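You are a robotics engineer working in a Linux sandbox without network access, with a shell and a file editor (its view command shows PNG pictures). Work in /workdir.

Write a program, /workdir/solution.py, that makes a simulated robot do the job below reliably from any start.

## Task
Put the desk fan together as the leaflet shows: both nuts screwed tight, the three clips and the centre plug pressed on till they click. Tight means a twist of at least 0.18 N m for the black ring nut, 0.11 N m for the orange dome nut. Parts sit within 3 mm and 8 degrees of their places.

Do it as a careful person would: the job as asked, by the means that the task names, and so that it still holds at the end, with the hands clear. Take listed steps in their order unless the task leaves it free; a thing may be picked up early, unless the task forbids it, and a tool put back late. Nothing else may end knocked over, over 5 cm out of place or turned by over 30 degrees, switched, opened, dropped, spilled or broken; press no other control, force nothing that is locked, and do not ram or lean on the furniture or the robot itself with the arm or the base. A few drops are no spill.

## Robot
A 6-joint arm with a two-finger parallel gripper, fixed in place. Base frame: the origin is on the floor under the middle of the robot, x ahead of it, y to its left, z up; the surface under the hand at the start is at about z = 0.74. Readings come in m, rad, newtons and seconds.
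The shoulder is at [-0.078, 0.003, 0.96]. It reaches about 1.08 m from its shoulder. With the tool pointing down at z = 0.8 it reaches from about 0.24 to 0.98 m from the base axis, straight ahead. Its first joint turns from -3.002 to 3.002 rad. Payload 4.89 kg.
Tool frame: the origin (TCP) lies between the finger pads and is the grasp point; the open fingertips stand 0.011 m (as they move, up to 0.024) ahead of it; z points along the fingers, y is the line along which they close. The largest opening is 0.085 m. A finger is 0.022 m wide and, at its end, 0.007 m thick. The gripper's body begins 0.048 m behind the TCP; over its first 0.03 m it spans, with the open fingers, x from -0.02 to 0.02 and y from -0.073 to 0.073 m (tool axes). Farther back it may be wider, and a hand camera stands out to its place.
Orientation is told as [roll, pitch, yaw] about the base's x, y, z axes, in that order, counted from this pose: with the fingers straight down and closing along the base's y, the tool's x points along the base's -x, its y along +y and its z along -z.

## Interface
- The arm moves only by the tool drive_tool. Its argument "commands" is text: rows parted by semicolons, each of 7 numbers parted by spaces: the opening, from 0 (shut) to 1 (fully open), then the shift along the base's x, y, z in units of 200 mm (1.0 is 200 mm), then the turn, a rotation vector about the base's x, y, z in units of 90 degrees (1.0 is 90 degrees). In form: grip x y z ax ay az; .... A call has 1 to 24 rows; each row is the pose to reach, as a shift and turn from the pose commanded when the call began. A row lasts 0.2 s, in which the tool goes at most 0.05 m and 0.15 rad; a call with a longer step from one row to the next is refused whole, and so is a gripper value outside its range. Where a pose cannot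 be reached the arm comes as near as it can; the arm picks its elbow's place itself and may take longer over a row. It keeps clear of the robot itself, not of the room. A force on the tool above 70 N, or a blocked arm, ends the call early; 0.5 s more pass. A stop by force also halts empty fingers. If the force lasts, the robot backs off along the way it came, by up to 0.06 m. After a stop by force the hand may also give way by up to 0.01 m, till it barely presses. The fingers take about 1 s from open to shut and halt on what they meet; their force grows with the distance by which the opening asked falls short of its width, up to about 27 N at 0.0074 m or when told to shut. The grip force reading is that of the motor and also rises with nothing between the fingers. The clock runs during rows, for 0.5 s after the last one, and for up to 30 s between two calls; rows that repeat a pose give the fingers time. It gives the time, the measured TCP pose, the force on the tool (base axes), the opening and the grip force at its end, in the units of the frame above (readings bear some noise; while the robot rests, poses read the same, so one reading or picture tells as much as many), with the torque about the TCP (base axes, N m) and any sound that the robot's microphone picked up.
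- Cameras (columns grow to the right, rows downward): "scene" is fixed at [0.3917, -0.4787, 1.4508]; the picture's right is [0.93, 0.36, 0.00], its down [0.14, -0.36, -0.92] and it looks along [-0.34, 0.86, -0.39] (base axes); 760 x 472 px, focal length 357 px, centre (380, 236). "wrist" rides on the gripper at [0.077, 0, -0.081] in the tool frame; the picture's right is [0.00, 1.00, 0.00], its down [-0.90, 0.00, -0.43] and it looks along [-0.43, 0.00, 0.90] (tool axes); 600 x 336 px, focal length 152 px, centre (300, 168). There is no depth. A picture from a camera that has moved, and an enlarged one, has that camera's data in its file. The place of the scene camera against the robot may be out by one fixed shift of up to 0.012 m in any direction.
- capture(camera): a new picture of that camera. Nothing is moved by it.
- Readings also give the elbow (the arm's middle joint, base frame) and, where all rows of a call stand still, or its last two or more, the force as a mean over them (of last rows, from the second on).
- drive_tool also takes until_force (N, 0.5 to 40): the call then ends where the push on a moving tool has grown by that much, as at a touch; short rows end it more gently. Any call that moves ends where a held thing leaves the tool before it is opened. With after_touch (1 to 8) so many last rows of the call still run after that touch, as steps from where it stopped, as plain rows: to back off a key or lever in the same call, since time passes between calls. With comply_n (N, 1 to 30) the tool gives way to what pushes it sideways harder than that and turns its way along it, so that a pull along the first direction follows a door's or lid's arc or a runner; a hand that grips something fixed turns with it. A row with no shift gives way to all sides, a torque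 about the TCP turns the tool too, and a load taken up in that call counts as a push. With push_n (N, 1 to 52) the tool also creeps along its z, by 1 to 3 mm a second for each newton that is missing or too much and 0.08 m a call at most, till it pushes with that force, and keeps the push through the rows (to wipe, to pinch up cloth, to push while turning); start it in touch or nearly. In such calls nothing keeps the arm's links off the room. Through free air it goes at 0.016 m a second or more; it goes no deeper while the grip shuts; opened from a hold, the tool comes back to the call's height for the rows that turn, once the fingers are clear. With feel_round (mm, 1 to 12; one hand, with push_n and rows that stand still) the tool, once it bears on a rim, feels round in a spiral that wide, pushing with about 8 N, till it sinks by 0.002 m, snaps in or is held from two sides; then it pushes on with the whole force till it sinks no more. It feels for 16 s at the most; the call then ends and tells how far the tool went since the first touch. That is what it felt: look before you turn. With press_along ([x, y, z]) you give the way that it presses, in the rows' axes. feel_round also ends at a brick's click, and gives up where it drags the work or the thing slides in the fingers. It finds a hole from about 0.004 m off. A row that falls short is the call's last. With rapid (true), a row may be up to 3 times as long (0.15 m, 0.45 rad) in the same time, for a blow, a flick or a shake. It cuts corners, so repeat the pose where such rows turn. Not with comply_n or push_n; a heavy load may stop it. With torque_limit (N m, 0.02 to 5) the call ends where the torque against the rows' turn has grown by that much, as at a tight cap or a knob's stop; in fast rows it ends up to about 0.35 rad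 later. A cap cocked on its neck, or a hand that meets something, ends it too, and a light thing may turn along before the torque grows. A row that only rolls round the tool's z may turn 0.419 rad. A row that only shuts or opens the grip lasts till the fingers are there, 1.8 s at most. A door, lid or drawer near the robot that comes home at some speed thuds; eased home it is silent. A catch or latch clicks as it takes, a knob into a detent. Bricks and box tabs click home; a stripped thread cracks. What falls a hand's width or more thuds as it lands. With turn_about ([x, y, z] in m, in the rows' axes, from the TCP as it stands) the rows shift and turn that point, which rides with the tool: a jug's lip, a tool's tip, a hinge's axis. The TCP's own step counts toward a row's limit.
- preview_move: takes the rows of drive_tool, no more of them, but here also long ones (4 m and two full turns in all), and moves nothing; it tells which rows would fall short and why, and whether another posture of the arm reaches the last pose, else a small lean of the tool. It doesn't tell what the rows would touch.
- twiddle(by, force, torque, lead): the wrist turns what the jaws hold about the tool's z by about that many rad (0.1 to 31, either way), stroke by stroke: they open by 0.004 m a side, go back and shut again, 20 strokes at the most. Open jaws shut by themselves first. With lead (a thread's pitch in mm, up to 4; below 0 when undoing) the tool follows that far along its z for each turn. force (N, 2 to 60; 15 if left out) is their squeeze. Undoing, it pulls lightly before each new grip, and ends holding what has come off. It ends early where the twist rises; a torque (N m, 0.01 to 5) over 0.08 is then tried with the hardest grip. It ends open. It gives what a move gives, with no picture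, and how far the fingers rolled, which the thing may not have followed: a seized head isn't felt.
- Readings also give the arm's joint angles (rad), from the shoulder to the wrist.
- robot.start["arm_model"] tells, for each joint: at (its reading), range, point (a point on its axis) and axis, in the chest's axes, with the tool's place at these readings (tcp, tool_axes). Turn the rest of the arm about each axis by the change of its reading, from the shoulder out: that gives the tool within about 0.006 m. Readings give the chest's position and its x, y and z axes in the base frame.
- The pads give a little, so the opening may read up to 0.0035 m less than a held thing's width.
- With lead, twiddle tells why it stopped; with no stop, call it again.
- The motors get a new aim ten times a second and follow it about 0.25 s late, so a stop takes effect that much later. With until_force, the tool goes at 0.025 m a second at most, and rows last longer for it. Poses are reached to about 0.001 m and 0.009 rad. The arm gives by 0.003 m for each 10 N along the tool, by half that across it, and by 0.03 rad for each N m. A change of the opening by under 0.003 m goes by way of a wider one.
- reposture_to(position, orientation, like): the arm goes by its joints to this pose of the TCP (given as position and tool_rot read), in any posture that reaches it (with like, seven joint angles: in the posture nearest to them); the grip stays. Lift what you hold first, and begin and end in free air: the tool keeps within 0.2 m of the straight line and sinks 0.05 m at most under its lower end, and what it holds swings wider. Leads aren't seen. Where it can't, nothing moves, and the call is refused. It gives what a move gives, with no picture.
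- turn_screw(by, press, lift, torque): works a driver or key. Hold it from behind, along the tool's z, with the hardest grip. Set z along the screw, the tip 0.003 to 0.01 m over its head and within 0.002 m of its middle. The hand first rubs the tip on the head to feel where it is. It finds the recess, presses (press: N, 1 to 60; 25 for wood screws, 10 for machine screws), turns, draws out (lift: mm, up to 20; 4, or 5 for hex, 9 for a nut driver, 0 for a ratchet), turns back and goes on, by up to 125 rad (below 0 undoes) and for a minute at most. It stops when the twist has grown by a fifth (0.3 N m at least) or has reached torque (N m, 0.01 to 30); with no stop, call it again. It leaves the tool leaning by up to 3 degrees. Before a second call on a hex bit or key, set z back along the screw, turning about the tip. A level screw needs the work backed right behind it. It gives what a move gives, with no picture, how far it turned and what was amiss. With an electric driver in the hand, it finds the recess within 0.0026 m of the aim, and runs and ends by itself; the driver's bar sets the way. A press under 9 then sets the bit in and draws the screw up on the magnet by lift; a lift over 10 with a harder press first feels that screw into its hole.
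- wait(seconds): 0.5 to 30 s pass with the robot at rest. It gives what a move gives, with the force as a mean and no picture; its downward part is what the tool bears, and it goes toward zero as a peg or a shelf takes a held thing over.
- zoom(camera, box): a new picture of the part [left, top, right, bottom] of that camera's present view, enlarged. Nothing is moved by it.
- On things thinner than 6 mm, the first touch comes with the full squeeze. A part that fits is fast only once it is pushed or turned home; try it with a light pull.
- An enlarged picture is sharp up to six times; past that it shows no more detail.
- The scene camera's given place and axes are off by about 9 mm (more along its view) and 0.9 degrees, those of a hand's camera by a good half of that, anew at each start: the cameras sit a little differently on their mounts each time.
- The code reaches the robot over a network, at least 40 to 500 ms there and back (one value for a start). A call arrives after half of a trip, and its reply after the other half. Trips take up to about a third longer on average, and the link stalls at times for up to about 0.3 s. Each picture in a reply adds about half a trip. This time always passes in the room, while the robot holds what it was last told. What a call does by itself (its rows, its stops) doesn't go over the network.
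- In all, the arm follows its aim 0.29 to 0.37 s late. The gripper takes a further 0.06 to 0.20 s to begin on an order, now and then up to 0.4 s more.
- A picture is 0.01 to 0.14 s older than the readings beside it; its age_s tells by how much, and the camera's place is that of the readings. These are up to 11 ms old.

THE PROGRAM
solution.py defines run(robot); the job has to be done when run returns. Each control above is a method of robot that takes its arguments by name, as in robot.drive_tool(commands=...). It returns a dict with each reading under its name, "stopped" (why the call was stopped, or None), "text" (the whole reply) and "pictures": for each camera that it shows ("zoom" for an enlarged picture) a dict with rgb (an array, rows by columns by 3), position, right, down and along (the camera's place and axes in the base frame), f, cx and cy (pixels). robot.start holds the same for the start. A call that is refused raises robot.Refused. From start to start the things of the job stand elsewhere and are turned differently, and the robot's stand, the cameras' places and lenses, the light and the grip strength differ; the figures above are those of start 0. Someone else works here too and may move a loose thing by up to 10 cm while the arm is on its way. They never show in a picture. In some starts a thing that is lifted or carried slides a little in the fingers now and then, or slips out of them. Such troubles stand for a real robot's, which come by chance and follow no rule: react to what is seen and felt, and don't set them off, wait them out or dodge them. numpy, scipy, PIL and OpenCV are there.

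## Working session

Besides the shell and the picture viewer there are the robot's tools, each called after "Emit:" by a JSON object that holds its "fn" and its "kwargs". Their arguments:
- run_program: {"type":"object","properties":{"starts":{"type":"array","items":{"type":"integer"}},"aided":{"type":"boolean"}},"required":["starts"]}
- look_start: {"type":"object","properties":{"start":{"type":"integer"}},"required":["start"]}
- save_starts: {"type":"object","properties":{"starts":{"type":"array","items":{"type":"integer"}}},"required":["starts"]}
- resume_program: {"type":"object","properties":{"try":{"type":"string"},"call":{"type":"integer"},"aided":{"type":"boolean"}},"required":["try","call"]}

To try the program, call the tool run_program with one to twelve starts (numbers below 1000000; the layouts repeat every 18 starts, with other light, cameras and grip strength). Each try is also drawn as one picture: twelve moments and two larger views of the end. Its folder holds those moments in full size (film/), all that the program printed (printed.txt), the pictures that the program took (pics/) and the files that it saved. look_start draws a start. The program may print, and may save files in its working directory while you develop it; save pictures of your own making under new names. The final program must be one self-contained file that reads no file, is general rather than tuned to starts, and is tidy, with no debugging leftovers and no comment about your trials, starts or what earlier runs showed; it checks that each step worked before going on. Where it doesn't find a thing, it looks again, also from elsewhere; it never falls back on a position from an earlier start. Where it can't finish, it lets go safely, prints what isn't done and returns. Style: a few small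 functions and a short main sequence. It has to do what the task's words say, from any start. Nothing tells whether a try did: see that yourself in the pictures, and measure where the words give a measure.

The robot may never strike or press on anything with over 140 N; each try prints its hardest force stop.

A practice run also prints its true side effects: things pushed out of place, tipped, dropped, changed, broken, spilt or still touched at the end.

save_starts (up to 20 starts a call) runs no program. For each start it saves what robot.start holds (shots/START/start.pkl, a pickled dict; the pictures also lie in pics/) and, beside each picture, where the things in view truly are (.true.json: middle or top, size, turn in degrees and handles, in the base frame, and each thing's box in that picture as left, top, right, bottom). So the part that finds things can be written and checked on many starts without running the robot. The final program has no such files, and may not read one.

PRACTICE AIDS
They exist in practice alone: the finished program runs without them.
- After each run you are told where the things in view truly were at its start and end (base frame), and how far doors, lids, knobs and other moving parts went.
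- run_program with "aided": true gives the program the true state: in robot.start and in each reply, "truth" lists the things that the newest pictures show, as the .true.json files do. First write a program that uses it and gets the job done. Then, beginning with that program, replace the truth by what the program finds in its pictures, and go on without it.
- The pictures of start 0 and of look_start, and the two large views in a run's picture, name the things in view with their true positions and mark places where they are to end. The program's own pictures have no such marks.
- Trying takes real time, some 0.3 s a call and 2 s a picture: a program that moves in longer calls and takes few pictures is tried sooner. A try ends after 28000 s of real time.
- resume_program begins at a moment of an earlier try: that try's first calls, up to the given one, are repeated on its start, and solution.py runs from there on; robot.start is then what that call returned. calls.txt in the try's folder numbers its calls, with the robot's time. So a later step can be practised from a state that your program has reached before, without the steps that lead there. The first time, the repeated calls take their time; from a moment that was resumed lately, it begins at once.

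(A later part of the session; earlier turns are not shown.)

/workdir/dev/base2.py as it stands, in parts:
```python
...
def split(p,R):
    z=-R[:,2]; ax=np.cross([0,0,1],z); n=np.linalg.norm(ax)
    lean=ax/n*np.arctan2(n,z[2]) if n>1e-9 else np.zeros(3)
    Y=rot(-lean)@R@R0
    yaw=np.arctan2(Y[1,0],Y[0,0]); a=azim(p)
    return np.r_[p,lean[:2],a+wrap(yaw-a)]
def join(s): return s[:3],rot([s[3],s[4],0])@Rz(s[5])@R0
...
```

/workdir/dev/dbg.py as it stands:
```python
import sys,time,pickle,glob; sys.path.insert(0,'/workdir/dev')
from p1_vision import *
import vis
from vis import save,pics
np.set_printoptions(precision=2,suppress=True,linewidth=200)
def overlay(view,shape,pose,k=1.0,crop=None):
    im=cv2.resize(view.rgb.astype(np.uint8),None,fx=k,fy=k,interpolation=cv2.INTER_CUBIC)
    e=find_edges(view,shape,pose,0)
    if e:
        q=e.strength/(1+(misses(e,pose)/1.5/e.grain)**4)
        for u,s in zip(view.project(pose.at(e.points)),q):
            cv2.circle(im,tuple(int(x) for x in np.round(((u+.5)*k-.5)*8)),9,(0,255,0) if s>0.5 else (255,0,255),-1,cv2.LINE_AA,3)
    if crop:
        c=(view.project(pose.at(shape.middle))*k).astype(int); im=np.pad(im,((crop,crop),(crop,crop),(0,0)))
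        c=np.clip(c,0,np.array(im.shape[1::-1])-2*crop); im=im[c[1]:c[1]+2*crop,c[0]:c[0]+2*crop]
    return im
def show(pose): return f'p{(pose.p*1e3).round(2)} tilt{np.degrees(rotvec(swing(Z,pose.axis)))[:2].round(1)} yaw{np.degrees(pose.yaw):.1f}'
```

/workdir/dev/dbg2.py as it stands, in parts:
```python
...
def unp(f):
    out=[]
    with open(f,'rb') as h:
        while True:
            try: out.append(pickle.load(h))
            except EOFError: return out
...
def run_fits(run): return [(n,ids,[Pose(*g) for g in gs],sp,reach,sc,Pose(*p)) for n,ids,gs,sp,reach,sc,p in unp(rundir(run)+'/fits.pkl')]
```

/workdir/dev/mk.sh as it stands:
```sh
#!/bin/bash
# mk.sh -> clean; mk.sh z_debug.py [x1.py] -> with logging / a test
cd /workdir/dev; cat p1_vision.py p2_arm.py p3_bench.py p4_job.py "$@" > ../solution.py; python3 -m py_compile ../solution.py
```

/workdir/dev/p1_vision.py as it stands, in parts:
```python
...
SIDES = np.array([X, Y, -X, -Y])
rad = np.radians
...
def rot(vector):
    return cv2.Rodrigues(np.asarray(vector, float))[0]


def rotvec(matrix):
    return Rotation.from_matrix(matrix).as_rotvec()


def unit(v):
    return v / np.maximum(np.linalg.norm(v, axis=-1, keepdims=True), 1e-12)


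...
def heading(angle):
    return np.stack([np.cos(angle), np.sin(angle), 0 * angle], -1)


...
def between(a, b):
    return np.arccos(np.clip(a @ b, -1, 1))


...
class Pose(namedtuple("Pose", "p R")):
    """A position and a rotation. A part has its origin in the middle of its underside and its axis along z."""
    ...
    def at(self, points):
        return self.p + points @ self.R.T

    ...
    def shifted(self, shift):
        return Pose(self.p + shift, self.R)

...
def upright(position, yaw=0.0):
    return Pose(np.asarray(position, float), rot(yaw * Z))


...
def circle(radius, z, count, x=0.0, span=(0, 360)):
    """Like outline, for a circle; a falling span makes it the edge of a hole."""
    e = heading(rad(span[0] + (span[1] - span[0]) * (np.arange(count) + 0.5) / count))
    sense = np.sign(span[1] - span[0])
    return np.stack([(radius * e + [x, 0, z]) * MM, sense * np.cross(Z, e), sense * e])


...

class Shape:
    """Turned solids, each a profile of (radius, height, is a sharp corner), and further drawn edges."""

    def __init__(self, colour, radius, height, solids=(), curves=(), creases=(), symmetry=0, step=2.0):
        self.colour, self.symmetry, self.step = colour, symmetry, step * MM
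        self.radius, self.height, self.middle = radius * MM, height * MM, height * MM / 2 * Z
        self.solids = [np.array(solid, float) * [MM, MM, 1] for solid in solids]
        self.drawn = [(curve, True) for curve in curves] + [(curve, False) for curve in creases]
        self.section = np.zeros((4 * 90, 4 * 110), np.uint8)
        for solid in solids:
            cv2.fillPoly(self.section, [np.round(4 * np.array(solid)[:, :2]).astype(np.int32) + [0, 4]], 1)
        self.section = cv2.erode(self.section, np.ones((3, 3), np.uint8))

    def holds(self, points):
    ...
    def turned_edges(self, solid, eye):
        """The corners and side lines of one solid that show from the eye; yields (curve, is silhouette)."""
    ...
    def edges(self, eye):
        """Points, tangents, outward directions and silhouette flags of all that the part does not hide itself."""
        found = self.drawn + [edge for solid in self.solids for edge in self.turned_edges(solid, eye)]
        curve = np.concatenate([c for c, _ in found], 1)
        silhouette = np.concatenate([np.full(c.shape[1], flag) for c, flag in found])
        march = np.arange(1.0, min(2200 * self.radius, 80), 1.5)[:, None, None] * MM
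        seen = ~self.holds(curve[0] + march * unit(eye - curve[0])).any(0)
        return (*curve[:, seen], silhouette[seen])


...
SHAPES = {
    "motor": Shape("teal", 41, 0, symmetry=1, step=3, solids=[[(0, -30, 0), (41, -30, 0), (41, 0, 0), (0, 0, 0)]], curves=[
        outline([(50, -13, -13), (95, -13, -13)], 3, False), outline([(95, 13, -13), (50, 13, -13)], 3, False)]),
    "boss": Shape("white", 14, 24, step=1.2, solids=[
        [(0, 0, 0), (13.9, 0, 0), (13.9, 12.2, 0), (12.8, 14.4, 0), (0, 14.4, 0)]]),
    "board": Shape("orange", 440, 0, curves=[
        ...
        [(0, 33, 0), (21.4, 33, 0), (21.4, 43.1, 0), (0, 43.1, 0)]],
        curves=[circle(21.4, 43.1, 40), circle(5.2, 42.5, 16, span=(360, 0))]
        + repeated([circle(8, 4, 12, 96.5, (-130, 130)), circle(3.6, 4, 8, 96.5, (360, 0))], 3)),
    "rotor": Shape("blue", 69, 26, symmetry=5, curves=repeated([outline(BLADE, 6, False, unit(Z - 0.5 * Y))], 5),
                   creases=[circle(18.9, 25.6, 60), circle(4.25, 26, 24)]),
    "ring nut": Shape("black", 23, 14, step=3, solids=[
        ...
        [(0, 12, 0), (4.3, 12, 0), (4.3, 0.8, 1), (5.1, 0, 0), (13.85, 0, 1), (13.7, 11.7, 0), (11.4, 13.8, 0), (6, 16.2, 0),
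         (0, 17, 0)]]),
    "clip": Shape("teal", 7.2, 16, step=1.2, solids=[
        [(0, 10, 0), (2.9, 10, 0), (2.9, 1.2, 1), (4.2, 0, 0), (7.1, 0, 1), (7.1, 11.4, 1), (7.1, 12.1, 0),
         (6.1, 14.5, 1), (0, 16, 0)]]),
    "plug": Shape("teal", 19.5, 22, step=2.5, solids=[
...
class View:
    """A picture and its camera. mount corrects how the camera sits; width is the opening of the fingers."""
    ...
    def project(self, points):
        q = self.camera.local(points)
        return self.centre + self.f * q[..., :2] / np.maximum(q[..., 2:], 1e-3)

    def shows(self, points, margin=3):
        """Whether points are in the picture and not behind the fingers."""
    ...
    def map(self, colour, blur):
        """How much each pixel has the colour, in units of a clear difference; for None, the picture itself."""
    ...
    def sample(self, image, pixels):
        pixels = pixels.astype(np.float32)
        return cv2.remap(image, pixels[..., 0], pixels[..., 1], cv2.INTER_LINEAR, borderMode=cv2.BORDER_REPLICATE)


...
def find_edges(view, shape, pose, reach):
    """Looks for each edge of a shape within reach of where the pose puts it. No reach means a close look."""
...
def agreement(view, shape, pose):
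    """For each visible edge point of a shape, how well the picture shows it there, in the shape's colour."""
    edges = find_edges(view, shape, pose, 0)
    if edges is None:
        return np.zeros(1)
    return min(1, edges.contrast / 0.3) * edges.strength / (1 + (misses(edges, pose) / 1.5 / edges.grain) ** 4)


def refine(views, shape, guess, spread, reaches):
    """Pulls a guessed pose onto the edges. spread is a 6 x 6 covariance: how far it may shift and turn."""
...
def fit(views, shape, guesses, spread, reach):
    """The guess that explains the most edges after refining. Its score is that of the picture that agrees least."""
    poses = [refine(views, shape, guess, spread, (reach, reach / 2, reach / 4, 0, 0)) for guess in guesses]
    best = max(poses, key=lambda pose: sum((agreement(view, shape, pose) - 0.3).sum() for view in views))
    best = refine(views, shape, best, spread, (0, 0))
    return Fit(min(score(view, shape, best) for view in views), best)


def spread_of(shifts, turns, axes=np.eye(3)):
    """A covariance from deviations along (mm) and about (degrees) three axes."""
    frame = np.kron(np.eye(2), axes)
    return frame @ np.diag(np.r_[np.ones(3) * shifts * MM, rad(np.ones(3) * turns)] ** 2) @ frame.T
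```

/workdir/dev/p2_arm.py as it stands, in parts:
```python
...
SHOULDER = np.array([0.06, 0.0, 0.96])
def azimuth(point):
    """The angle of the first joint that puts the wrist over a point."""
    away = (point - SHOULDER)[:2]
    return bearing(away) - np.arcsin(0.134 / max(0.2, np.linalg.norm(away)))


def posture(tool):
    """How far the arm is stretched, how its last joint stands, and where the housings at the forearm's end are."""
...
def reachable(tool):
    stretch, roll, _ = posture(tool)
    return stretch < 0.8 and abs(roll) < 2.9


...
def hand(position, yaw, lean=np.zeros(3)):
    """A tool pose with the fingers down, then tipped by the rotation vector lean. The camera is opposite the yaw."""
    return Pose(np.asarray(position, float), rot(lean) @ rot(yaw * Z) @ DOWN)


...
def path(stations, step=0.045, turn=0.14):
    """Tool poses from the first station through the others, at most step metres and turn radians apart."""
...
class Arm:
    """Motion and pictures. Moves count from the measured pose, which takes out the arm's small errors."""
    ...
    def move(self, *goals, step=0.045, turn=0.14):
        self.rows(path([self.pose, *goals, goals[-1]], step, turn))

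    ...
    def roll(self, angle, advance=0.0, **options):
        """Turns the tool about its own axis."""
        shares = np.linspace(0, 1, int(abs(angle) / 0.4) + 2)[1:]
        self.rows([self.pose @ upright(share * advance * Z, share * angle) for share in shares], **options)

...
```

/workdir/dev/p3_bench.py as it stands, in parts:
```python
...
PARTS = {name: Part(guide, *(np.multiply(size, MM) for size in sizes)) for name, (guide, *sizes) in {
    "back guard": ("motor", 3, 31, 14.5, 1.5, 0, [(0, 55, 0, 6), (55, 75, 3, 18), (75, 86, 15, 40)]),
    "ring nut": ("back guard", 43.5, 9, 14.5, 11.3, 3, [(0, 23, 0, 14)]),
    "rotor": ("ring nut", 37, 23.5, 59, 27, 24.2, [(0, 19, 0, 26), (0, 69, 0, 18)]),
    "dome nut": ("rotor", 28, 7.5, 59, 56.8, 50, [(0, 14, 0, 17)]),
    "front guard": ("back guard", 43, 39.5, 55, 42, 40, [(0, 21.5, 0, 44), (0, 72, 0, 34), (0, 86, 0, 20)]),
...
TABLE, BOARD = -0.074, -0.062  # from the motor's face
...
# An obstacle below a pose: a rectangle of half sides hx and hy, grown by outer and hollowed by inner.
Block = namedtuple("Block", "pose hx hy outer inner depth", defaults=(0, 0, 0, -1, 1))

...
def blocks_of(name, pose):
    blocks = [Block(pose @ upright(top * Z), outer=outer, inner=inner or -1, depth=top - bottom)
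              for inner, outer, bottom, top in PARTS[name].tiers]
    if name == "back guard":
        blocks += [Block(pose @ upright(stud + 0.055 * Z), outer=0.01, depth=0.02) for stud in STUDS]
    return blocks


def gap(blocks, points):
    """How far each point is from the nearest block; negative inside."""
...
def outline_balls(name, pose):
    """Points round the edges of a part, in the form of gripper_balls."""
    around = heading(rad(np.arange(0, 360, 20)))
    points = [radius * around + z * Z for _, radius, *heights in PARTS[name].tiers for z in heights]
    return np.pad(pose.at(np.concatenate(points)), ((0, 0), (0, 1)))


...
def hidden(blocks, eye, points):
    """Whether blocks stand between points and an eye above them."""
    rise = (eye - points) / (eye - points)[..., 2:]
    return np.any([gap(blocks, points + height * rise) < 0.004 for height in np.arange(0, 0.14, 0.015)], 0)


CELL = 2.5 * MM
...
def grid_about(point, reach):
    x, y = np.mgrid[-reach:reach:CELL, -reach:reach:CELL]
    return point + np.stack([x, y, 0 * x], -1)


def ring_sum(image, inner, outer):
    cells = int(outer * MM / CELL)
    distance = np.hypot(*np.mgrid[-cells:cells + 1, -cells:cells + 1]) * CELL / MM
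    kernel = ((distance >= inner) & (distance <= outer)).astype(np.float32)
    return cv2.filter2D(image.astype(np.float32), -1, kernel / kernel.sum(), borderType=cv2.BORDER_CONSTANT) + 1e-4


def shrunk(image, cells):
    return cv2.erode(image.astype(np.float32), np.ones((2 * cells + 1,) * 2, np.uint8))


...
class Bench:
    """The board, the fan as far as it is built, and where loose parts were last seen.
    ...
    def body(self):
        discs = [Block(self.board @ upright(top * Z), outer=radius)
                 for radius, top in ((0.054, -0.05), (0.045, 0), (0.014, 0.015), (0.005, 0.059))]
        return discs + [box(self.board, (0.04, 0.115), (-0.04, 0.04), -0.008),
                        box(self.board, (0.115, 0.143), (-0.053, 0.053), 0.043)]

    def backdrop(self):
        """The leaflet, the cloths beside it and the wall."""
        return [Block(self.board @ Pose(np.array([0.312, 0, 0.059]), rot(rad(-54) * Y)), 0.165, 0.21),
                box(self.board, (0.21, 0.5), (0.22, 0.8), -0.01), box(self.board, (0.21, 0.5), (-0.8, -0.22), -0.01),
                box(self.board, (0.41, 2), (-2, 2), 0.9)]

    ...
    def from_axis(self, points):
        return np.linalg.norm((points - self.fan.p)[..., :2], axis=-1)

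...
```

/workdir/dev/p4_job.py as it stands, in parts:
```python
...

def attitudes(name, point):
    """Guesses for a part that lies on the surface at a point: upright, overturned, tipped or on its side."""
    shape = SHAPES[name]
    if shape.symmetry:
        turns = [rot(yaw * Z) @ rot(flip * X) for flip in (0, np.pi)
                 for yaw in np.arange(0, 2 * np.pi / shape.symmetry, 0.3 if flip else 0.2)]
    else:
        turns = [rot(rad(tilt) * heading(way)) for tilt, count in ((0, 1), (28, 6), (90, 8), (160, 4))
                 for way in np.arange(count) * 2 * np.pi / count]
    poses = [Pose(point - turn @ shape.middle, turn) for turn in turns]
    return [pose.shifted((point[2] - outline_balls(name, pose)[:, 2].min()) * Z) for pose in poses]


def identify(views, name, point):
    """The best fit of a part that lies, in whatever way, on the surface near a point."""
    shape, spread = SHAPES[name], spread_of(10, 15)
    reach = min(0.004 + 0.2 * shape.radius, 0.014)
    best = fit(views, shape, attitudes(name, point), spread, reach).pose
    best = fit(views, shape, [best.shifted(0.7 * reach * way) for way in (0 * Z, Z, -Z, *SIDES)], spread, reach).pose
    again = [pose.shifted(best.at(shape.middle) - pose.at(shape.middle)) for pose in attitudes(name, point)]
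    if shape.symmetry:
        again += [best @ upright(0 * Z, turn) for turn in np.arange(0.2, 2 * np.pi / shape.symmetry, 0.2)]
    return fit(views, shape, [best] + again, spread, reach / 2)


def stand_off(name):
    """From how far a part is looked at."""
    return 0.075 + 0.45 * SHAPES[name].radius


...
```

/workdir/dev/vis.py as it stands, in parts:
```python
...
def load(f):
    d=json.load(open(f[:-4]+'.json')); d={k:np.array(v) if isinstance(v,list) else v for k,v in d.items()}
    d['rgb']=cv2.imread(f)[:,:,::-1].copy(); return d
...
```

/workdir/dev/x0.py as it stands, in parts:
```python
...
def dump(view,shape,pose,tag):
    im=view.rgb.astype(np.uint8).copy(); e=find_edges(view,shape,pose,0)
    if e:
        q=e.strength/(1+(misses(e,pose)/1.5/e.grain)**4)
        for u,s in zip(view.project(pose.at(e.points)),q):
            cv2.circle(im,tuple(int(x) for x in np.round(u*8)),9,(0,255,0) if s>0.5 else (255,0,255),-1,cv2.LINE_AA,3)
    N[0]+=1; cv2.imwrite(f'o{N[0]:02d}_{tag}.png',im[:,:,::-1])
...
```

View /tmp/m.png

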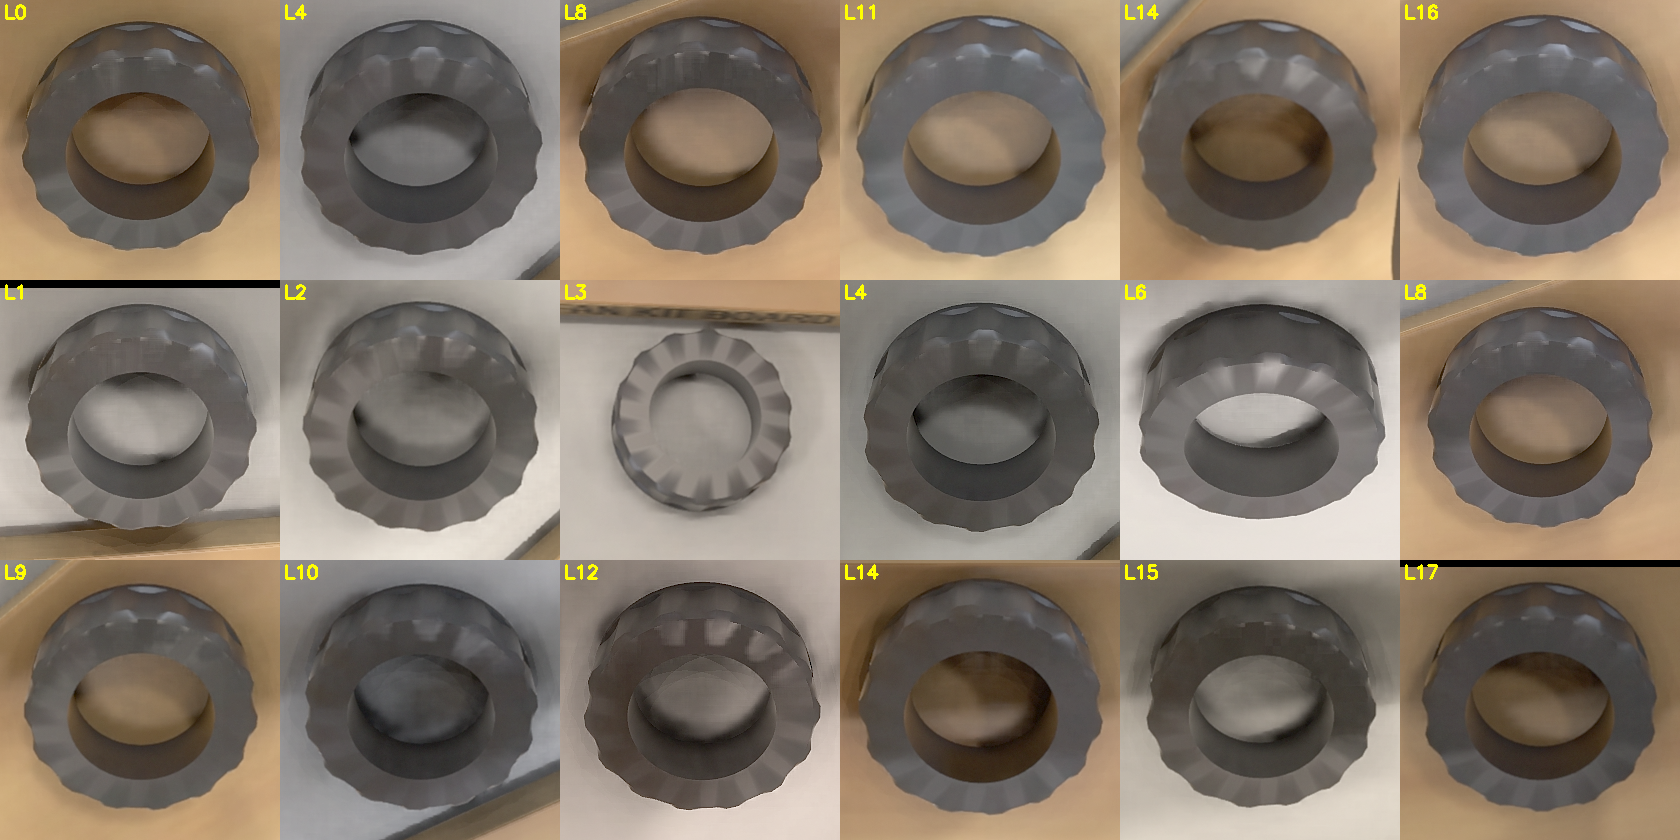

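```bash
cd /workdir && cat > dev/mkset.py <<'E'
# builds dev/set.pkl: all identify calls and wide views of the given runs
exec(open('/workdir/dev/dbg2.py').read())
ids=[]; wides=[]; others=[]
for d in sorted(sum((glob.glob(f'/workdir/runs/{a}*') for a in sys.argv[1:]),[])):
    r=d.split('/')[-1]; F=run_fits(r); recs=unp(d+'/views.pkl')
    files=sorted(x for x in glob.glob(d+'/pics/*.png') if not os.path.basename(x).startswith('000') and 'scene' not in x)
    rec=lambda i:(files[i-1],recs[i-1][2],recs[i-1][4])
    for k,f in enumerate(F):
        if len(f[1])==2 and f[0] in PARTS and k+2<len(F) and F[k+2][1]==f[1] and F[k+1][1]==f[1] and (k==0 or F[k-1][1]!=f[1]):
            g=f[2][0]; m=g.at(SHAPES[f[0]].middle); pt=np.r_[m[:2],outline_balls(f[0],g)[:,2].min()]
            last=[x for x in F if x[1]==f[1]][-1]
            ids.append((r,f[0],f[1],[rec(i) for i in f[1]],pt,last[5],tuple(last[6])))
        elif len(f[1])==1 and f[0] in PARTS: others.append((r,f[0],f[1],[rec(i) for i in f[1]],[tuple(g) for g in f[2]],f[3],f[4],f[5],tuple(f[6])))
    board=[f for f in F if f[0]=='board']
    if board: wides.append((r,tuple(board[0][6]),[(i,rec(i)) for i,w,*_ in recs if w and i>=board[0][1][0]],[(f[0],f[1],f[5],tuple(f[6])) for f in F if len(f[1])>=2]))
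pickle.dump((ids,wides,others),open('/workdir/dev/set.pkl','wb')); print(len(ids),len(wides),len(others))
E
python3 dev/mkset.py 017 018
python3 - <<'E'
import re
p='/workdir/dev/p1_vision.py'; s=open(p).read()
s=s.replace('''class Shape:
    """Turned solids, each a profile of (radius, height, is a sharp corner), and further drawn edges."""
''','''class Shape:
    """Turned solids, each a profile of (radius, height, is a sharp corner), further outlines, and creases in its ends.

    The edges that tell a part from its lookalikes, or from itself overturned, are drawn with many points.
    """
''')
s=s.replace("        self.drawn = [(curve, True) for curve in curves] + [(curve, False) for curve in creases]\n","        self.curves, self.creases = curves, creases\n")
s=s.replace("        found = self.drawn + [edge for solid in self.solids for edge in self.turned_edges(solid, eye)]\n",
"""        found = [edge for solid in self.solids for edge in self.turned_edges(solid, eye)]
        found += [(curve, True) for curve in self.curves]
        found += [(c, False) for c in self.creases if (c[0, 0, 2] > self.middle[2]) == (eye[2] > c[0, 0, 2])]
""")
s=s.replace("creases=[circle(18.9, 25.6, 60), circle(4.25, 26, 24)]),","creases=[circle(r, z, count) for z in (0.3, 25.7) for r, count in ((18.9, 60), (4.25, 24))]),")
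s=s.replace("""         (0, 17, 0)]]),""","""         (0, 17, 0)]], creases=[circle(4.3, 0.7, 60)]),""")
s=s.replace("""(6.1, 14.5, 1), (0, 16, 0)]]),""","""(6.1, 14.5, 1), (0, 16, 0)]], creases=[circle(2.9, 1.1, 30)]),""")
s=s.replace("curves=[circle(21.4, 43.1, 40), circle(5.2, 42.5, 16, span=(360, 0))]","curves=[circle(21.4, 43.1, 120), circle(5.2, 42.5, 40, span=(360, 0))]")
open(p,'w').write(s)
p='/workdir/dev/p3_bench.py'; s=open(p).read()
s=s.replace('defaults=(0, 0, 0, -1, 1))','defaults=(0, 0, 0, -np.inf, 1))').replace("inner=inner or -1,","inner=inner or -np.inf,")
open(p,'w').write(s)
E
cat > /tmp/h.py <<'E'
exec(open('/workdir/dev/dbg2.py').read())
IDS,WIDES,OTHERS=pickle.load(open('/workdir/dev/set.pkl','rb'))
def mk(r): return View(vis.load(r[0]),r[1],r[2])
E
python3 - <<'E'
exec(open('/tmp/h.py').read())
sh=SHAPES['front guard']
for r,n,i,recs,g,sp,reach,sc,p in OTHERS:
    if n!='front guard' or not r.endswith(('63','58','56','69','44')): continue
    v=mk(recs[0]); p=Pose(*p); p=refine([v],sh,p,spread_of(.2,.1),(0,)); e=find_edges(v,sh,p,0); a=agreement(v,sh,p); rr=np.hypot(*e.points[:,:2].T)
    print(r[-2:],i,'old %.2f new %.2f'%(sc,a.mean()),' hole %.2f hub %.2f rim %.2f'%(a[rr<.01].mean(),a[(rr>.01)&(rr<.03)].mean(),a[rr>.03].mean()),'z%.0f'%(p.p[2]*1e3))
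E
```

```text
241 18 1408
56 [86] old 0.61 new 0.59  hole 0.58 hub 0.51 rim 0.66 z752
56 [87] old 0.59 new 0.60  hole 0.86 hub 0.55 rim 0.58 z893
56 [88] old 0.57 new 0.58  hole 0.87 hub 0.54 rim 0.54 z854
56 [89] old 0.63 new 0.68  hole 0.89 hub 0.77 rim 0.58 z854
56 [90] old 0.68 new 0.72  hole 0.82 hub 0.81 rim 0.65 z854
56 [98] old 0.61 new 0.65  hole 0.90 hub 0.66 rim 0.60 z854
56 [106] old 0.60 new 0.67  hole 0.87 hub 0.90 rim 0.47 z854
56 [115] old 0.57 new 0.66  hole 0.90 hub 0.83 rim 0.48 z854
58 [73] old 0.69 new 0.72  hole 0.66 hub 0.76 rim 0.70 z752
58 [74] old 0.69 new 0.71  hole 0.97 hub 0.72 rim 0.65 z892
58 [75] old 0.69 new 0.71  hole 0.93 hub 0.74 rim 0.64 z854
58 [76] old 0.76 new 0.81  hole 0.98 hub 0.93 rim 0.69 z854
58 [77] old 0.70 new 0.77  hole 0.96 hub 0.90 rim 0.65 z854
58 [92] old 0.68 new 0.71  hole 0.84 hub 0.83 rim 0.59 z854
58 [100] old 0.60 new 0.71  hole 1.00 hub 0.89 rim 0.51 z854
58 [108] old 0.61 new 0.69  hole 0.93 hub 0.87 rim 0.51 z854
63 [96] old 0.52 new 0.55  hole 0.58 hub 0.60 rim 0.50 z752
63 [100] old 0.42 new 0.34  hole 0.09 hub 0.12 rim 0.53 z853
63 [101] old 0.45 new 0.36  hole 0.15 hub 0.15 rim 0.55 z853
63 [110] old 0.43 new 0.35  hole 0.30 hub 0.11 rim 0.53 z853
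63 [118] old 0.38 new 0.32  hole 0.14 hub 0.13 rim 0.50 z853
63 [119] old 0.38 new 0.33  hole 0.04 hub 0.17 rim 0.49 z853
63 [120] old 0.38 new 0.30  hole 0.07 hub 0.12 rim 0.47 z853
69 [102] old 0.60 new 0.54  hole 0.41 hub 0.42 rim 0.69 z752
69 [103] old 0.59 new 0.56  hole 0.73 hub 0.46 rim 0.61 z892
69 [104] old 0.58 new 0.59  hole 0.91 hub 0.49 rim 0.60 z854
69 [105] old 0.62 new 0.64  hole 0.81 hub 0.57 rim 0.65 z854
69 [106] old 0.64 new 0.67  hole 0.90 hub 0.65 rim 0.64 z854
69 [125] old 0.59 new 0.65  hole 0.93 hub 0.67 rim 0.59 z854
69 [133] old 0.61 new 0.68  hole 0.93 hub 0.85 rim 0.50 z854
69 [141] old 0.59 new 0.68  hole 0.91 hub 0.86 rim 0.50 z854
```

```bash
cd /workdir && python3 - <<'E'
p='/workdir/dev/p4_job.py'; s=open(p).read()
a=s.index('def attitudes('); b=s.index('def stand_off(')
s=s[:a]+'''def attitudes(name, point):
    """Guesses for a part that lies on the surface at a point: upright, tipped, on its side or overturned."""
    shape = SHAPES[name]
    if shape.symmetry:
        turns = [rot(yaw * Z) @ rot(flip * X) for flip in (0, np.pi) for yaw in np.arange(0, 2 * np.pi / shape.symmetry, 0.2)]
    else:
        tilts = [(0, 1), (33, 6), (90, 8)] + [(150, 4), (180, 1)] * (name != "ring nut")
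        turns = [rot(rad(tilt) * heading(2 * np.pi * k / count)) for tilt, count in tilts for k in range(count)]
    poses = [Pose(point - turn @ shape.middle, turn) for turn in turns]
    return [pose.shifted((point[2] - outline_balls(name, pose)[:, 2].min()) * Z) for pose in poses]


def identify(views, name, point):
    """The best fit of a part that lies, in whatever way, on the surface near a point."""
    shape, free, resting = SHAPES[name], spread_of(10, 15), spread_of((10, 10, 0.02), (0.05, 0.05, 15))
    reach = min(0.004 + 0.2 * shape.radius, 0.014)
    rough = fit(views, shape, attitudes(name, point), free, reach).pose
    rough = fit(views, shape, [rough.shifted(0.7 * reach * way) for way in (0 * Z, Z, -Z, *SIDES)], free, reach).pose
    middle = rough.at(shape.middle)
    guesses = attitudes(name, np.r_[middle[:2], point[2]])
    again = [rough] + [pose.shifted(middle - pose.at(shape.middle)) for pose in guesses]
    if shape.symmetry:
        again += [rough @ upright(0 * Z, turn) for turn in np.arange(0.2, 2 * np.pi / shape.symmetry, 0.2)]
    rivals = fit(views, shape, again, free, reach / 2), fit(views, shape, guesses, resting, reach / 2)
    return fit(views, shape, [rival.pose for rival in rivals], free, 0)


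'''+s[b:]
open(p,'w').write(s)
E
cat > dev/reg.py <<'E'
# regression of identify on the logged views
import os; os.environ['OMP_NUM_THREADS']='1'
exec(open('/tmp/h.py').read()); cv2.setNumThreads(1)
from multiprocessing import Pool
def one(x):
    r,n,i,recs,pt,sc,p=x; t=time.process_time(); f=identify([mk(q) for q in recs],n,pt); return f.score,tuple(f.pose),time.process_time()-t
sel=[x for x in IDS if len(sys.argv)<2 or x[1] in sys.argv[1:]]
with Pool(2) as P: R=P.map(one,sel,4)
pickle.dump(R,open('/tmp/reg.pkl','wb'))
for n in PARTS:
    s=[(f[0],x[5],f[2]) for x,f in zip(sel,R) if x[1]==n and max(f[0],x[5])>.42]
    if s: s=np.array(s); print(n,len(s),'new min/med %.2f %.2f'%(s[:,0].min(),np.median(s[:,0])),'old %.2f %.2f'%(s[:,1].min(),np.median(s[:,1])),'t %.1f'%s[:,2].mean(), 'false max %.2f'%max([f[0] for x,f in zip(sel,R) if x[1]==n and max(f[0],x[5])<=.42]+[0]))
for x,(sc,p,t) in zip(sel,R):
    p=Pose(*p); o=Pose(*x[6]); m=SHAPES[x[1]].middle
    if max(sc,x[5])>.35 and (np.linalg.norm(p.at(m)-o.at(m))>.0012 or between(p.axis,o.axis)>.09 or min(sc,x[5])<.45): print(x[0][1:3]+x[0][-3:],x[1],x[2],'old %.2f z%.0f t%.0f'%(x[5],o.at(m)[2]*1e3,np.degrees(between(o.axis,Z))),'new %.2f z%.0f t%.0f'%(sc,p.at(m)[2]*1e3,np.degrees(between(p.axis,Z))))
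E
cp /tmp/h.py dev/h.py; sed -i 's#/tmp/h.py#/workdir/dev/h.py#' dev/reg.py; time python3 dev/reg.py
```

```text
back guard 20 new min/med 0.80 0.84 old 0.74 0.86 t 6.4 false max 0.20
ring nut 24 new min/med 0.54 0.63 old 0.49 0.62 t 2.7 false max 0.00
rotor 30 new min/med 0.70 0.75 old 0.49 0.72 t 2.0 false max 0.00
dome nut 28 new min/med 0.59 0.70 old 0.52 0.69 t 3.7 false max 0.37
front guard 16 new min/med 0.38 0.76 old 0.29 0.72 t 6.1 false max 0.10
clip 79 new min/med 0.55 0.71 old 0.42 0.70 t 3.7 false max 0.00
plug 17 new min/med 0.66 0.79 old 0.29 0.76 t 3.3 false max 0.05
17t40 plug [118, 119] old 0.44 z753 t33 new 0.66 z753 t33
17t44 dome nut [56, 57] old 0.73 z754 t3 new 0.83 z748 t179
17t44 dome nut [70, 71] old 0.70 z766 t6 new 0.83 z759 t179
17t44 dome nut [84, 85] old 0.71 z766 t3 new 0.85 z760 t179
17t44 dome nut [98, 99] old 0.74 z765 t1 new 0.86 z759 t178
17t44 dome nut [112, 113] old 0.78 z766 t1 new 0.84 z759 t179
17t44 dome nut [126, 127] old 0.67 z766 t3 new 0.83 z760 t179
17t44 dome nut [140, 141] old 0.74 z766 t2 new 0.83 z760 t179
17t44 dome nut [153, 154] old 0.72 z766 t1 new 0.83 z760 t179
17t44 dome nut [167, 168] old 0.72 z766 t2 new 0.87 z760 t179
17t50 dome nut [53, 54] old 0.34 z747 t7 new 0.37 z748 t3
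17t50 clip [143, 144] old 0.42 z760 t92 new 0.72 z759 t89
18t56 plug [117, 118] old 0.29 z767 t13 new 0.75 z763 t0
18t56 plug [128, 129] old 0.33 z771 t1 new 0.79 z763 t0
18t63 front guard [89, 90] old 0.29 z762 t12 new 0.73 z774 t0
18t63 front guard [98, 99] old 0.46 z874 t0 new 0.38 z874 t0
18t66 dome nut [71, 72] old 0.52 z880 t176 new 0.69 z886 t4
real	7m37.315s
user	14m53.064s
sys	0m3.766s
```

```bash
cd /workdir && cat > /tmp/fg.py <<'E'
exec(open('/workdir/dev/h.py').read())
def heatmap(view,grid,seen,kind):
    level = view.sample(view.map('white', 0.6), view.project(grid))
    if kind=='tex': level = 5 * np.abs(level - cv2.GaussianBlur(level, (0, 0), 1.6)); R=(26,74,98,118)
    else: level=shrunk(level,kind[0]); R=kind[1]
    (inside, filled), (outside, free, square) = ([ring_sum(seen * level ** power, *radii) for power in range(count)] for radii, count in ((R[:2], 2), (R[2:], 3)))
    told = (inside > (0.65 if R[1] > 50 else 0.9)) & (outside > 0.4)
    patchy = np.sqrt(np.abs(square / outside - (free / outside) ** 2))
    return told * (filled / inside - free / outside - 0.5 * patchy), told
kinds=['tex',(2,(0,16,40,76)),(0,(10,30,50,76)),(0,(0,50,98,118))]
res={k:[] for k in kinds}
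for r,board,ws,fits in WIDES:
    L=LAY[int(r.split('start')[1])%18]; b=Bench(Pose(*board))
    fg=[f for f in fits if f[0]=='front guard' and f[2]>.5]
    truths=[np.array(t['middle'] if isinstance(t,dict) else t) for t in []]
    if not fg: continue
    last=fg[0][1][0]; tp=Pose(*fg[0][3]).p
    bg=Pose(*[f for f in fits if f[0]=='back guard' and f[2]>.5][0][3]).p
    for i,rec in ws:
        if i>last: break
        view=mk(rec); eye=view.camera.p
        ground = b.ground(grid_about(eye, 1.2 * (eye - b.board.p - BOARD * Z)[2]))
        seen = (unit(eye - ground)[..., 2] > 0.64) & view.shows(ground + 0.01 * Z)
        seen &= gap(b.backdrop(), ground) > 0.005
        seen[seen] = ~hidden(b.body(), eye, ground[seen] + 0.01 * Z)
        d=np.linalg.norm((ground-tp)[...,:2],axis=2)
        for k in kinds:
            h,told=heatmap(view,ground+(.022 if k=='tex' else .04)*Z,shrunk(seen,1),k)
            near=d<.035; far=(d>.13)&(np.linalg.norm((ground-bg)[...,:2],axis=2)>.13)&(b.from_axis(ground)>.12)
            res[k].append((h[near].max() if near.any() and told[d<.012].size and told[d<.012].all() else np.nan,h[far].max(),r[-2:],i))
for k in kinds:
    t=np.array([x[0] for x in res[k]]); f=np.array([x[1] for x in res[k]]); t=t[~np.isnan(t)]
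    print(k,len(t),'true pct',np.percentile(t,[0,5,10,25,50,75]).round(2),'false pct',np.percentile(f,[50,75,90,97,100]).round(2))
    print('   ',[(round(float(x[0]),1),x[2],x[3]) for x in sorted([x for x in res[k] if not np.isnan(x[0])])[:6]],[(round(float(x[1]),1),x[2],x[3]) for x in sorted(res[k],key=lambda x:-x[1])[:4]])
E
python3 /tmp/fg.py
```

```text
tex 71 true pct [-0.48  0.1   0.31  0.46  1.05  2.01] false pct [0.49 0.66 0.77 0.89 1.34]
    [(-0.5, '63', 14), (-0.2, '63', 15), (-0.1, '63', 13), (-0.0, '50', 61), (0.2, '50', 14), (0.2, '56', 15)] [(1.3, '60', 80), (1.1, '60', 31), (1.1, '69', 30), (1.0, '68', 16)]
(2, (0, 16, 40, 76)) 64 true pct [-0.01  0.78  0.89  1.12  1.44  1.77] false pct [1.61 1.96 2.25 2.66 3.16]
    [(-0.0, '63', 15), (0.2, '63', 13), (0.4, '63', 14), (0.8, '60', 15), (0.8, '56', 81), (0.9, '60', 92)] [(3.2, '52', 12), (2.9, '47', 11), (2.8, '56', 22), (2.8, '56', 78)]
(0, (10, 30, 50, 76)) 57 true pct [0.   0.51 0.7  0.96 1.01 1.13] false pct [1.02 1.2  1.47 1.69 2.12]
    [(-0.0, '63', 15), (0.1, '63', 14), (0.1, '63', 13), (0.6, '60', 93), (0.7, '64', 87), (0.7, '56', 15)] [(2.1, '56', 22), (1.9, '50', 15), (1.8, '47', 20), (1.8, '68', 16)]
(0, (0, 50, 98, 118)) 55 true pct [0.06 0.32 0.5  0.93 1.37 1.59] false pct [1.03 1.36 1.64 1.97 2.41]
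    [(0.1, '58', 69), (0.2, '63', 13), (0.3, '63', 15), (0.4, '40', 67), (0.4, '63', 91), (0.5, '63', 14)] [(2.4, '68', 68), (2.3, '55', 86), (2.2, '69', 98), (2.1, '58', 24)]
```

```bash
cd /workdir && python3 - <<'E'
s=open('/tmp/fg.py').read()
s=s.replace("kinds=['tex',(2,(0,16,40,76)),(0,(10,30,50,76)),(0,(0,50,98,118))]","""kinds=['tex','geo','geo2','raw','raw2']
_h=heatmap
def heatmap(view,grid,seen,k):
    if k=='tex': return _h(view,grid,seen,k)
    a,t=_h(view,grid,seen,(2,(0,16,40,76)))
    if k.startswith('raw'):
        level = view.sample(view.map('white', 0.6), view.project(grid)); tex=5 * np.abs(level - cv2.GaussianBlur(level, (0, 0), 1.6))
        # least texture over four sides
        w=ring_sum(seen*tex,0,20)/ring_sum(seen,0,20); n=int(.05/CELL)
        ws=np.array([np.roll(w,(int(n*np.cos(q)),int(n*np.sin(q))),(0,1)) for q in np.arange(8)*np.pi/4])
        m=np.sort(ws,0)[1] if k=='raw' else ring_sum(seen*np.minimum(tex,1),30,74)/ring_sum(seen,30,74)
        return np.maximum(a,0)*np.minimum(m/(.8 if k=='raw' else .8),1),t
    b,t2=_h(view,grid,seen,'tex')
    return (np.sqrt(np.maximum(a,0)*np.maximum(b,0)) if k=='geo' else np.minimum(a,3*b)),t&t2
""").replace("    if not fg: continue","    if not fg or r.endswith('63'): continue")
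open('/tmp/fg2.py','w').write(s)
E
python3 /tmp/fg2.py
```

```text
tex 64 true pct [0.   0.27 0.33 0.49 0.96 2.  ] false pct [0.49 0.67 0.78 0.9  1.34]
    [(-0.0, '50', 61), (0.2, '50', 14), (0.2, '56', 15), (0.3, '50', 63), (0.3, '60', 15), (0.3, '50', 12)] [(1.3, '60', 80), (1.1, '60', 31), (1.1, '69', 30), (1.0, '68', 16)]
geo 55 true pct [0.12 0.23 0.32 0.53 1.42 1.83] false pct [0.43 0.58 0.75 0.88 1.27]
    [(0.1, '50', 61), (0.1, '69', 43), (0.1, '69', 14), (0.3, '56', 15), (0.3, '50', 14), (0.3, '60', 15)] [(1.3, '60', 31), (1.2, '64', 70), (1.0, '58', 14), (1.0, '69', 42)]
geo2 55 true pct [0.08 0.33 0.52 0.75 1.46 1.79] false pct [0.66 0.85 1.11 1.34 1.96]
    [(0.1, '50', 61), (0.2, '69', 14), (0.2, '69', 43), (0.4, '56', 15), (0.4, '50', 14), (0.5, '71', 24)] [(2.0, '64', 70), (1.9, '60', 31), (1.4, '69', 40), (1.4, '58', 24)]
raw 58 true pct [0.59 0.64 0.8  1.04 1.45 1.78] false pct [0.8  1.38 1.93 2.43 3.16]
    [(0.6, '50', 12), (0.6, '47', 11), (0.6, '50', 61), (0.6, '60', 15), (0.8, '56', 15), (0.8, '60', 92)] [(3.2, '52', 12), (2.9, '47', 11), (2.8, '56', 22), (2.8, '50', 55)]
raw2 58 true pct [0.58 0.7  0.73 0.89 1.44 1.78] false pct [0.92 1.27 1.55 1.89 2.63]
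    [(0.6, '60', 15), (0.7, '56', 15), (0.7, '60', 92), (0.7, '69', 14), (0.7, '47', 11), (0.7, '71', 15)] [(2.6, '52', 12), (2.5, '50', 55), (2.4, '47', 11), (2.3, '56', 22)]
```

```bash
cd /workdir && grep -h "out of reach" runs/01[78]*/log.txt | cut -c1-230; grep -h -B1 -A1 "plan_grasp p" runs/018_start60/log.txt | grep "plan_grasp p" | head -5; grep -n "preview" dev/*.py | head
```

```text
  626      ! p[  25.7  385.2 1015.9] lean[0. 0.] yaw90 w 0.0852 out of reach, approached as far as the arm can: row 13 (row 13: the arm would meet the robot's body; short by 0.027 m and 0.0 rad)
  681      ! p[  13.5  386.8 1014.3] lean[-0. -0.] yaw90 w 0.0852 out of reach, approached as far as the arm can: row 13 (row 13: the arm would meet the robot's body; short by 0.013 m and 0.0 rad)
  154     ! p[458.4 129.7 861.5] lean[ 20. -34.] yaw-133 w 0.0503 out of reach, approached as far as the arm can: row 8 (row 8: the arm would meet the robot's body; short by 0.004 m and 0.052 rad)
  156     ! p[459.3 129.5 859.3] lean[ 20. -34.] yaw-133 w 0.0503 out of reach, approached as far as the arm can: row 2 (row 2: the arm would meet the robot's body; short by 0.005 m and 0.017 rad)
  157     ! p[459.3 129.5 859.3] lean[ 20. -34.] yaw-133 w 0.0503 out of reach, approached as far as the arm can: row 2 (row 2: the arm would meet the robot's body; short by 0.006 m and 0.017 rad)
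  226     ! p[431.9 237.5 801. ] lean[ 50. -28.] yaw-107 w 0.0551 out of reach, approached as far as the arm can: row 10 (row 10: the arm would meet the robot's body; short by 0.002 m and 0.087 ra
  237     ! p[443.6 255.2 784.6] lean[ 52. -30.] yaw-119 w 0.0552 out of reach, approached as far as the arm can: row 4 (row 4: the arm would meet the robot's body; short by 0.004 m and 0.0 rad)
   62    < plan_grasp p[330.6 377.9 762.5] lean[54. 15.] yaw-66 0.05550000000000001 skew 35
  137     < plan_grasp p[161.5 584.7 802.6] lean[0. 0.] yaw65 0.015 skew -0
  186     < plan_grasp p[470.7 303.4 752. ] lean[ 52. -30.] yaw-120 0.05550000000000001 skew 60
  246     < plan_grasp p[474.  309.2 766.3] lean[14. -8.] yaw60 0.0505 skew -16
  432     < plan_grasp p[-54.6 490.1 794.1] lean[0. 0.] yaw87 0.049 skew 0
```

```bash
cd /workdir && cat > dev/x1.py <<'E'
def test(robot):
    arm = Arm(robot); rng = np.random.default_rng(1); out = []
    p = SHOULDER + 0.5 * heading(1.2) + 0.05 * Z
    arm.move(hand(p, azimuth(p)))
    while len(out) < 350:
        a = 1.2 + rng.uniform(-.5, .5); pos = SHOULDER + rng.uniform(.25, .62) * heading(a); pos[2] = rng.choice([.76, .8, .88, .95, 1.02])
        tool = hand(pos, a + rng.uniform(-2.8, 2.8), rng.uniform(0, 1.3) * heading(rng.uniform(0, 7)))
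        s, roll, h = posture(tool)
        if not reachable(tool) or s > .5: continue
        poses = path([arm.pose, tool], .15, .4)
        rows = [np.r_[1, (q.p - arm.pose.p) / 0.2, rotvec(q.R @ arm.pose.R.T) / (np.pi / 2)] for q in poses]
        try: t = robot.preview_move(commands="; ".join(" ".join(f"{x:.6f}" for x in row) for row in rows))['text']
        except robot.Refused as e: t = 'REF ' + str(e)
        out.append((tuple(tool), len(rows), t))
    pickle.dump(out, open('prev.pkl', 'wb'))
E
dev/mk.sh z_debug.py x1.py
```

```text
(no output)
```

Emit:
{"fn": "run_program", "kwargs": {"starts": [0]}}

```text
start 0: the program ran to its end; ended at 60 s after 351 calls; force stops 0; side effects: none; picture: runs/019_start0/film.png
truly, at the start (base frame, m): back guard middle [0.038, 0.662, 0.779], turned 20.0 degrees; blue rotor middle [-0.176, 0.542, 0.765], turned -165.0 degrees; front guard middle [0.475, 0.646, 0.774], turned 91.0 degrees; black ring nut middle [0.167, 0.483, 0.759], turned -120.0 degrees; orange dome nut middle [0.497, 0.417, 0.748], turned 96.0 degrees; teal stud clip middle [0.632, 0.492, 0.76], turned -63.0 degrees; teal centre plug middle [0.52, 0.493, 0.763], turned -108.0 degrees
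truly, at the end (base frame, m): back guard middle [0.038, 0.662, 0.779], turned 20.0 degrees; blue rotor middle [-0.176, 0.542, 0.765], turned -165.0 degrees; front guard middle [0.475, 0.646, 0.774], turned 91.0 degrees; black ring nut middle [0.167, 0.483, 0.759], turned -120.0 degrees; orange dome nut middle [0.497, 0.417, 0.748], turned 96.0 degrees; teal stud clip middle [0.637, 0.654, 0.76], turned -120.0 degrees; teal stud clip middle [0.355, 0.644, 0.76], turned 105.0 degrees; teal stud clip middle [0.632, 0.492, 0.76], turned -63.0 degrees; teal centre plug middle [0.52, 0.493, 0.763], turned -108.0 degrees; fan body middle [0.25, 0.635, 0.812], turned 0.0 degrees; fan kit board middle [0.25, 0.62, 0.772], turned 0.0 degrees
```

```bash
cd /workdir && python3 - <<'E'
exec(open('/workdir/dev/dbg2.py').read())
import re,collections
D=pickle.load(open('/workdir/runs/019_start0/prev.pkl','rb'))
print(collections.Counter(re.sub(r'[-\d.]+','#',t)[:150] for _,_,t in D).most_common(7))
rows=[]
for tool,n,t in D:
    tool=Pose(*tool); s,roll,h=posture(tool); w=tool.at(-.242*Z)
    bad=bool(re.search(r'row %d\b'%n,t))
    rows.append((bad,s,np.linalg.norm((w-SHOULDER)[:2]),np.linalg.norm((h[0]-SHOULDER)[:2]),w[2],np.linalg.norm((tool.p-SHOULDER)[:2]),np.linalg.norm(w[:2]),'body' in t))
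R=np.array(rows,float); print(R[:,0].mean())
for k,nm in enumerate(['stretch','wrist r','housing r','wrist z','tcp r','wrist r0']):
    v=R[:,k+1]; print(nm,'bad pct',np.percentile(v[R[:,0]>0],[50,90,97,100]).round(3),'good pct',np.percentile(v[R[:,0]==0],[0,5,25,50]).round(3))
for lo in np.arange(.2,.5,.025): m=(R[:,1]>=lo)&(R[:,1]<lo+.025); print(round(lo,3),m.sum(),R[m,0].sum(),end=' | ')
print(); print(R[(R[:,0]>0)&(R[:,1]>.36)].round(2))
for p,l,y in (([458.4,129.7,861.5],[20,-34],-133),([431.9,237.5,801.],[50,-28],-107),([25.7,385.2,1015.9],[0,0],90)): print(posture(hand(np.array(p)/1e3,rad(y),rad(np.r_[l,0])))[0])
E
```

```text
[('every row is in reach', 278), ("would fall short: row # (row #: the arm would meet the robot's body; short by # m and # rad; no clear posture reaches the last pose from here; it does", 31), ("would fall short: row #, # (row #: the arm would meet the robot's body; short by # m and # rad; no clear posture reaches the last pose from here; it d", 13), ("would fall short: row # (row #: the arm would meet the robot's body; short by # m and # rad; another posture of the arm reaches the last pose)", 8), ("would fall short: row #, # (row #: the arm would meet the robot's body; short by # m and # rad; another posture of the arm reaches the last pose)", 6), ("would fall short: row #, #, # (row #: the arm would meet the robot's body; short by # m and # rad; no clear posture reaches the last pose from here; i", 4), ("would fall short: row #, #, # (row #: the arm would meet the robot's body; short by # m and # rad; another posture of the arm reaches the last pose)", 2)]
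0.11714285714285715
stretch bad pct [0.23 0.39 0.47 0.48] good pct [0.06 0.17 0.26 0.33]
wrist r bad pct [0.28 0.39 0.56 0.58] good pct [0.07 0.25 0.34 0.41]
housing r bad pct [0.21 0.3  0.47 0.48] good pct [0.06 0.17 0.27 0.33]
wrist z bad pct [1.04 1.24 1.26 1.26] good pct [0.83 0.89 0.98 1.04]
tcp r bad pct [0.33 0.47 0.55 0.6 ] good pct [0.25 0.26 0.33 0.41]
wrist r0 bad pct [0.31 0.39 0.54 0.57] good pct [0.12 0.27 0.37 0.43]
0.2 20 2.0 | 0.225 22 2.0 | 0.25 24 2.0 | 0.275 28 1.0 | 0.3 32 5.0 | 0.325 24 2.0 | 0.35 28 2.0 | 0.375 31 3.0 | 0.4 33 1.0 | 0.425 23 1.0 | 0.45 15 0.0 | 0.475 24 2.0 | 
[[1.   0.41 0.37 0.29 1.25 0.3  0.39 1.  ]
 [1.   0.37 0.39 0.3  1.23 0.4  0.37 1.  ]
 [1.   0.37 0.35 0.26 1.25 0.32 0.36 1.  ]
 [1.   0.39 0.35 0.26 1.24 0.26 0.38 1.  ]
 [1.   0.38 0.36 0.27 1.26 0.39 0.38 1.  ]
 [1.   0.43 0.5  0.43 1.02 0.33 0.48 0.  ]
 [1.   0.48 0.58 0.48 1.1  0.6  0.57 0.  ]
 [1.   0.48 0.58 0.48 1.09 0.56 0.55 1.  ]
 [1.   0.39 0.34 0.26 1.24 0.26 0.37 1.  ]]
0.1529382298029219
0.1621204034875803
0.3972287010916273
```

```bash
cd /workdir && python3 - <<'E'
exec(open('/workdir/dev/dbg2.py').read())
import re,collections
D=pickle.load(open('/workdir/runs/019_start0/prev.pkl','rb'))
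for tool,n,t in D:
    tool=Pose(*tool); s,roll,h=posture(tool); w=tool.at(-.242*Z)
    if 'short' in t and s>.24 and w[2]<1.2:
        a=azimuth(w); l=-tool.axis
        print('s%.2f roll%.1f wz%.2f wr%.2f az%.1f'%(s,roll,w[2],np.linalg.norm((w-SHOULDER)[:2]),a),'back out/across',(l@heading(a)).round(2),(l@heading(a+np.pi/2)).round(2),n,re.sub(r'would fall short: |the arm would ','',t)[:95])
E
```

```text
s0.32 roll-2.5 wz1.14 wr0.40 az1.4 back out/across -0.13 0.85 8 row 8 (row 8: meet the robot's body; short by 0.003 m and 0.14 rad; no clear posture reaches th
s0.26 roll0.7 wz0.89 wr0.28 az0.6 back out/across -0.69 -0.63 4 row 4 (row 4: meet the robot's body; short by 0.009 m and 0.052 rad; no clear posture reaches t
s0.28 roll2.1 wz1.14 wr0.21 az-0.7 back out/across 0.63 -0.58 11 row 9, 10, 11 (row 9: meet the robot's body; short by 0.011 m and 2.688 rad; another posture of
s0.30 roll2.6 wz1.19 wr0.32 az0.9 back out/across -0.01 0.7 8 row 6, 7, 8 (row 6: meet the robot's body; short by 0.013 m and 0.14 rad; no clear posture reac
s0.25 roll-0.7 wz1.16 wr0.10 az-0.2 back out/across 0.3 -0.76 3 row 1, 2, 3 (row 1: meet the robot's body; short by 0.006 m and 0.035 rad; no clear posture rea
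s0.33 roll0.0 wz1.18 wr0.34 az0.8 back out/across 0.26 -0.24 2 row 2 (row 2: meet the robot's body; short by 0.023 m and 0.035 rad; no clear posture reaches t
s0.43 roll-2.4 wz1.02 wr0.50 az1.6 back out/across 0.6 0.54 9 row 9 (row 9: joint 6 at its end (1 is at the shoulder); short by 0.005 m and 0.803 rad; anothe
s0.25 roll2.6 wz1.04 wr0.28 az-0.5 back out/across 0.54 -0.76 12 row 9, 10, 11, 12 (row 9: joint 6 at its end (1 is at the shoulder); short by 0.003 m and 0.733
s0.48 roll-2.7 wz1.10 wr0.58 az1.5 back out/across -0.15 0.39 9 row 9 (row 9: joint 6 at its end (1 is at the shoulder); short by 0.003 m and 0.454 rad; anothe
s0.30 roll1.6 wz1.13 wr0.34 az1.9 back out/across 0.16 0.88 3 row 2, 3 (row 2: meet the robot's body; short by 0.042 m and 0.192 rad; no clear posture reache
s0.48 roll0.7 wz1.09 wr0.58 az1.8 back out/across 0.03 0.96 4 row 4 (row 4: meet the robot's body; short by 0.041 m and 0.227 rad; no clear posture reaches t
s0.32 roll0.3 wz1.19 wr0.34 az1.3 back out/across 0.11 0.17 2 row 2 (row 2: meet the robot's body; short by 0.052 m and 0.035 rad; no clear posture reaches t
s0.26 roll-1.4 wz1.04 wr0.28 az-0.6 back out/across 0.76 -0.55 4 row 4 (row 4: meet the robot's body; short by 0.013 m and 0.052 rad; no clear posture reaches t
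```

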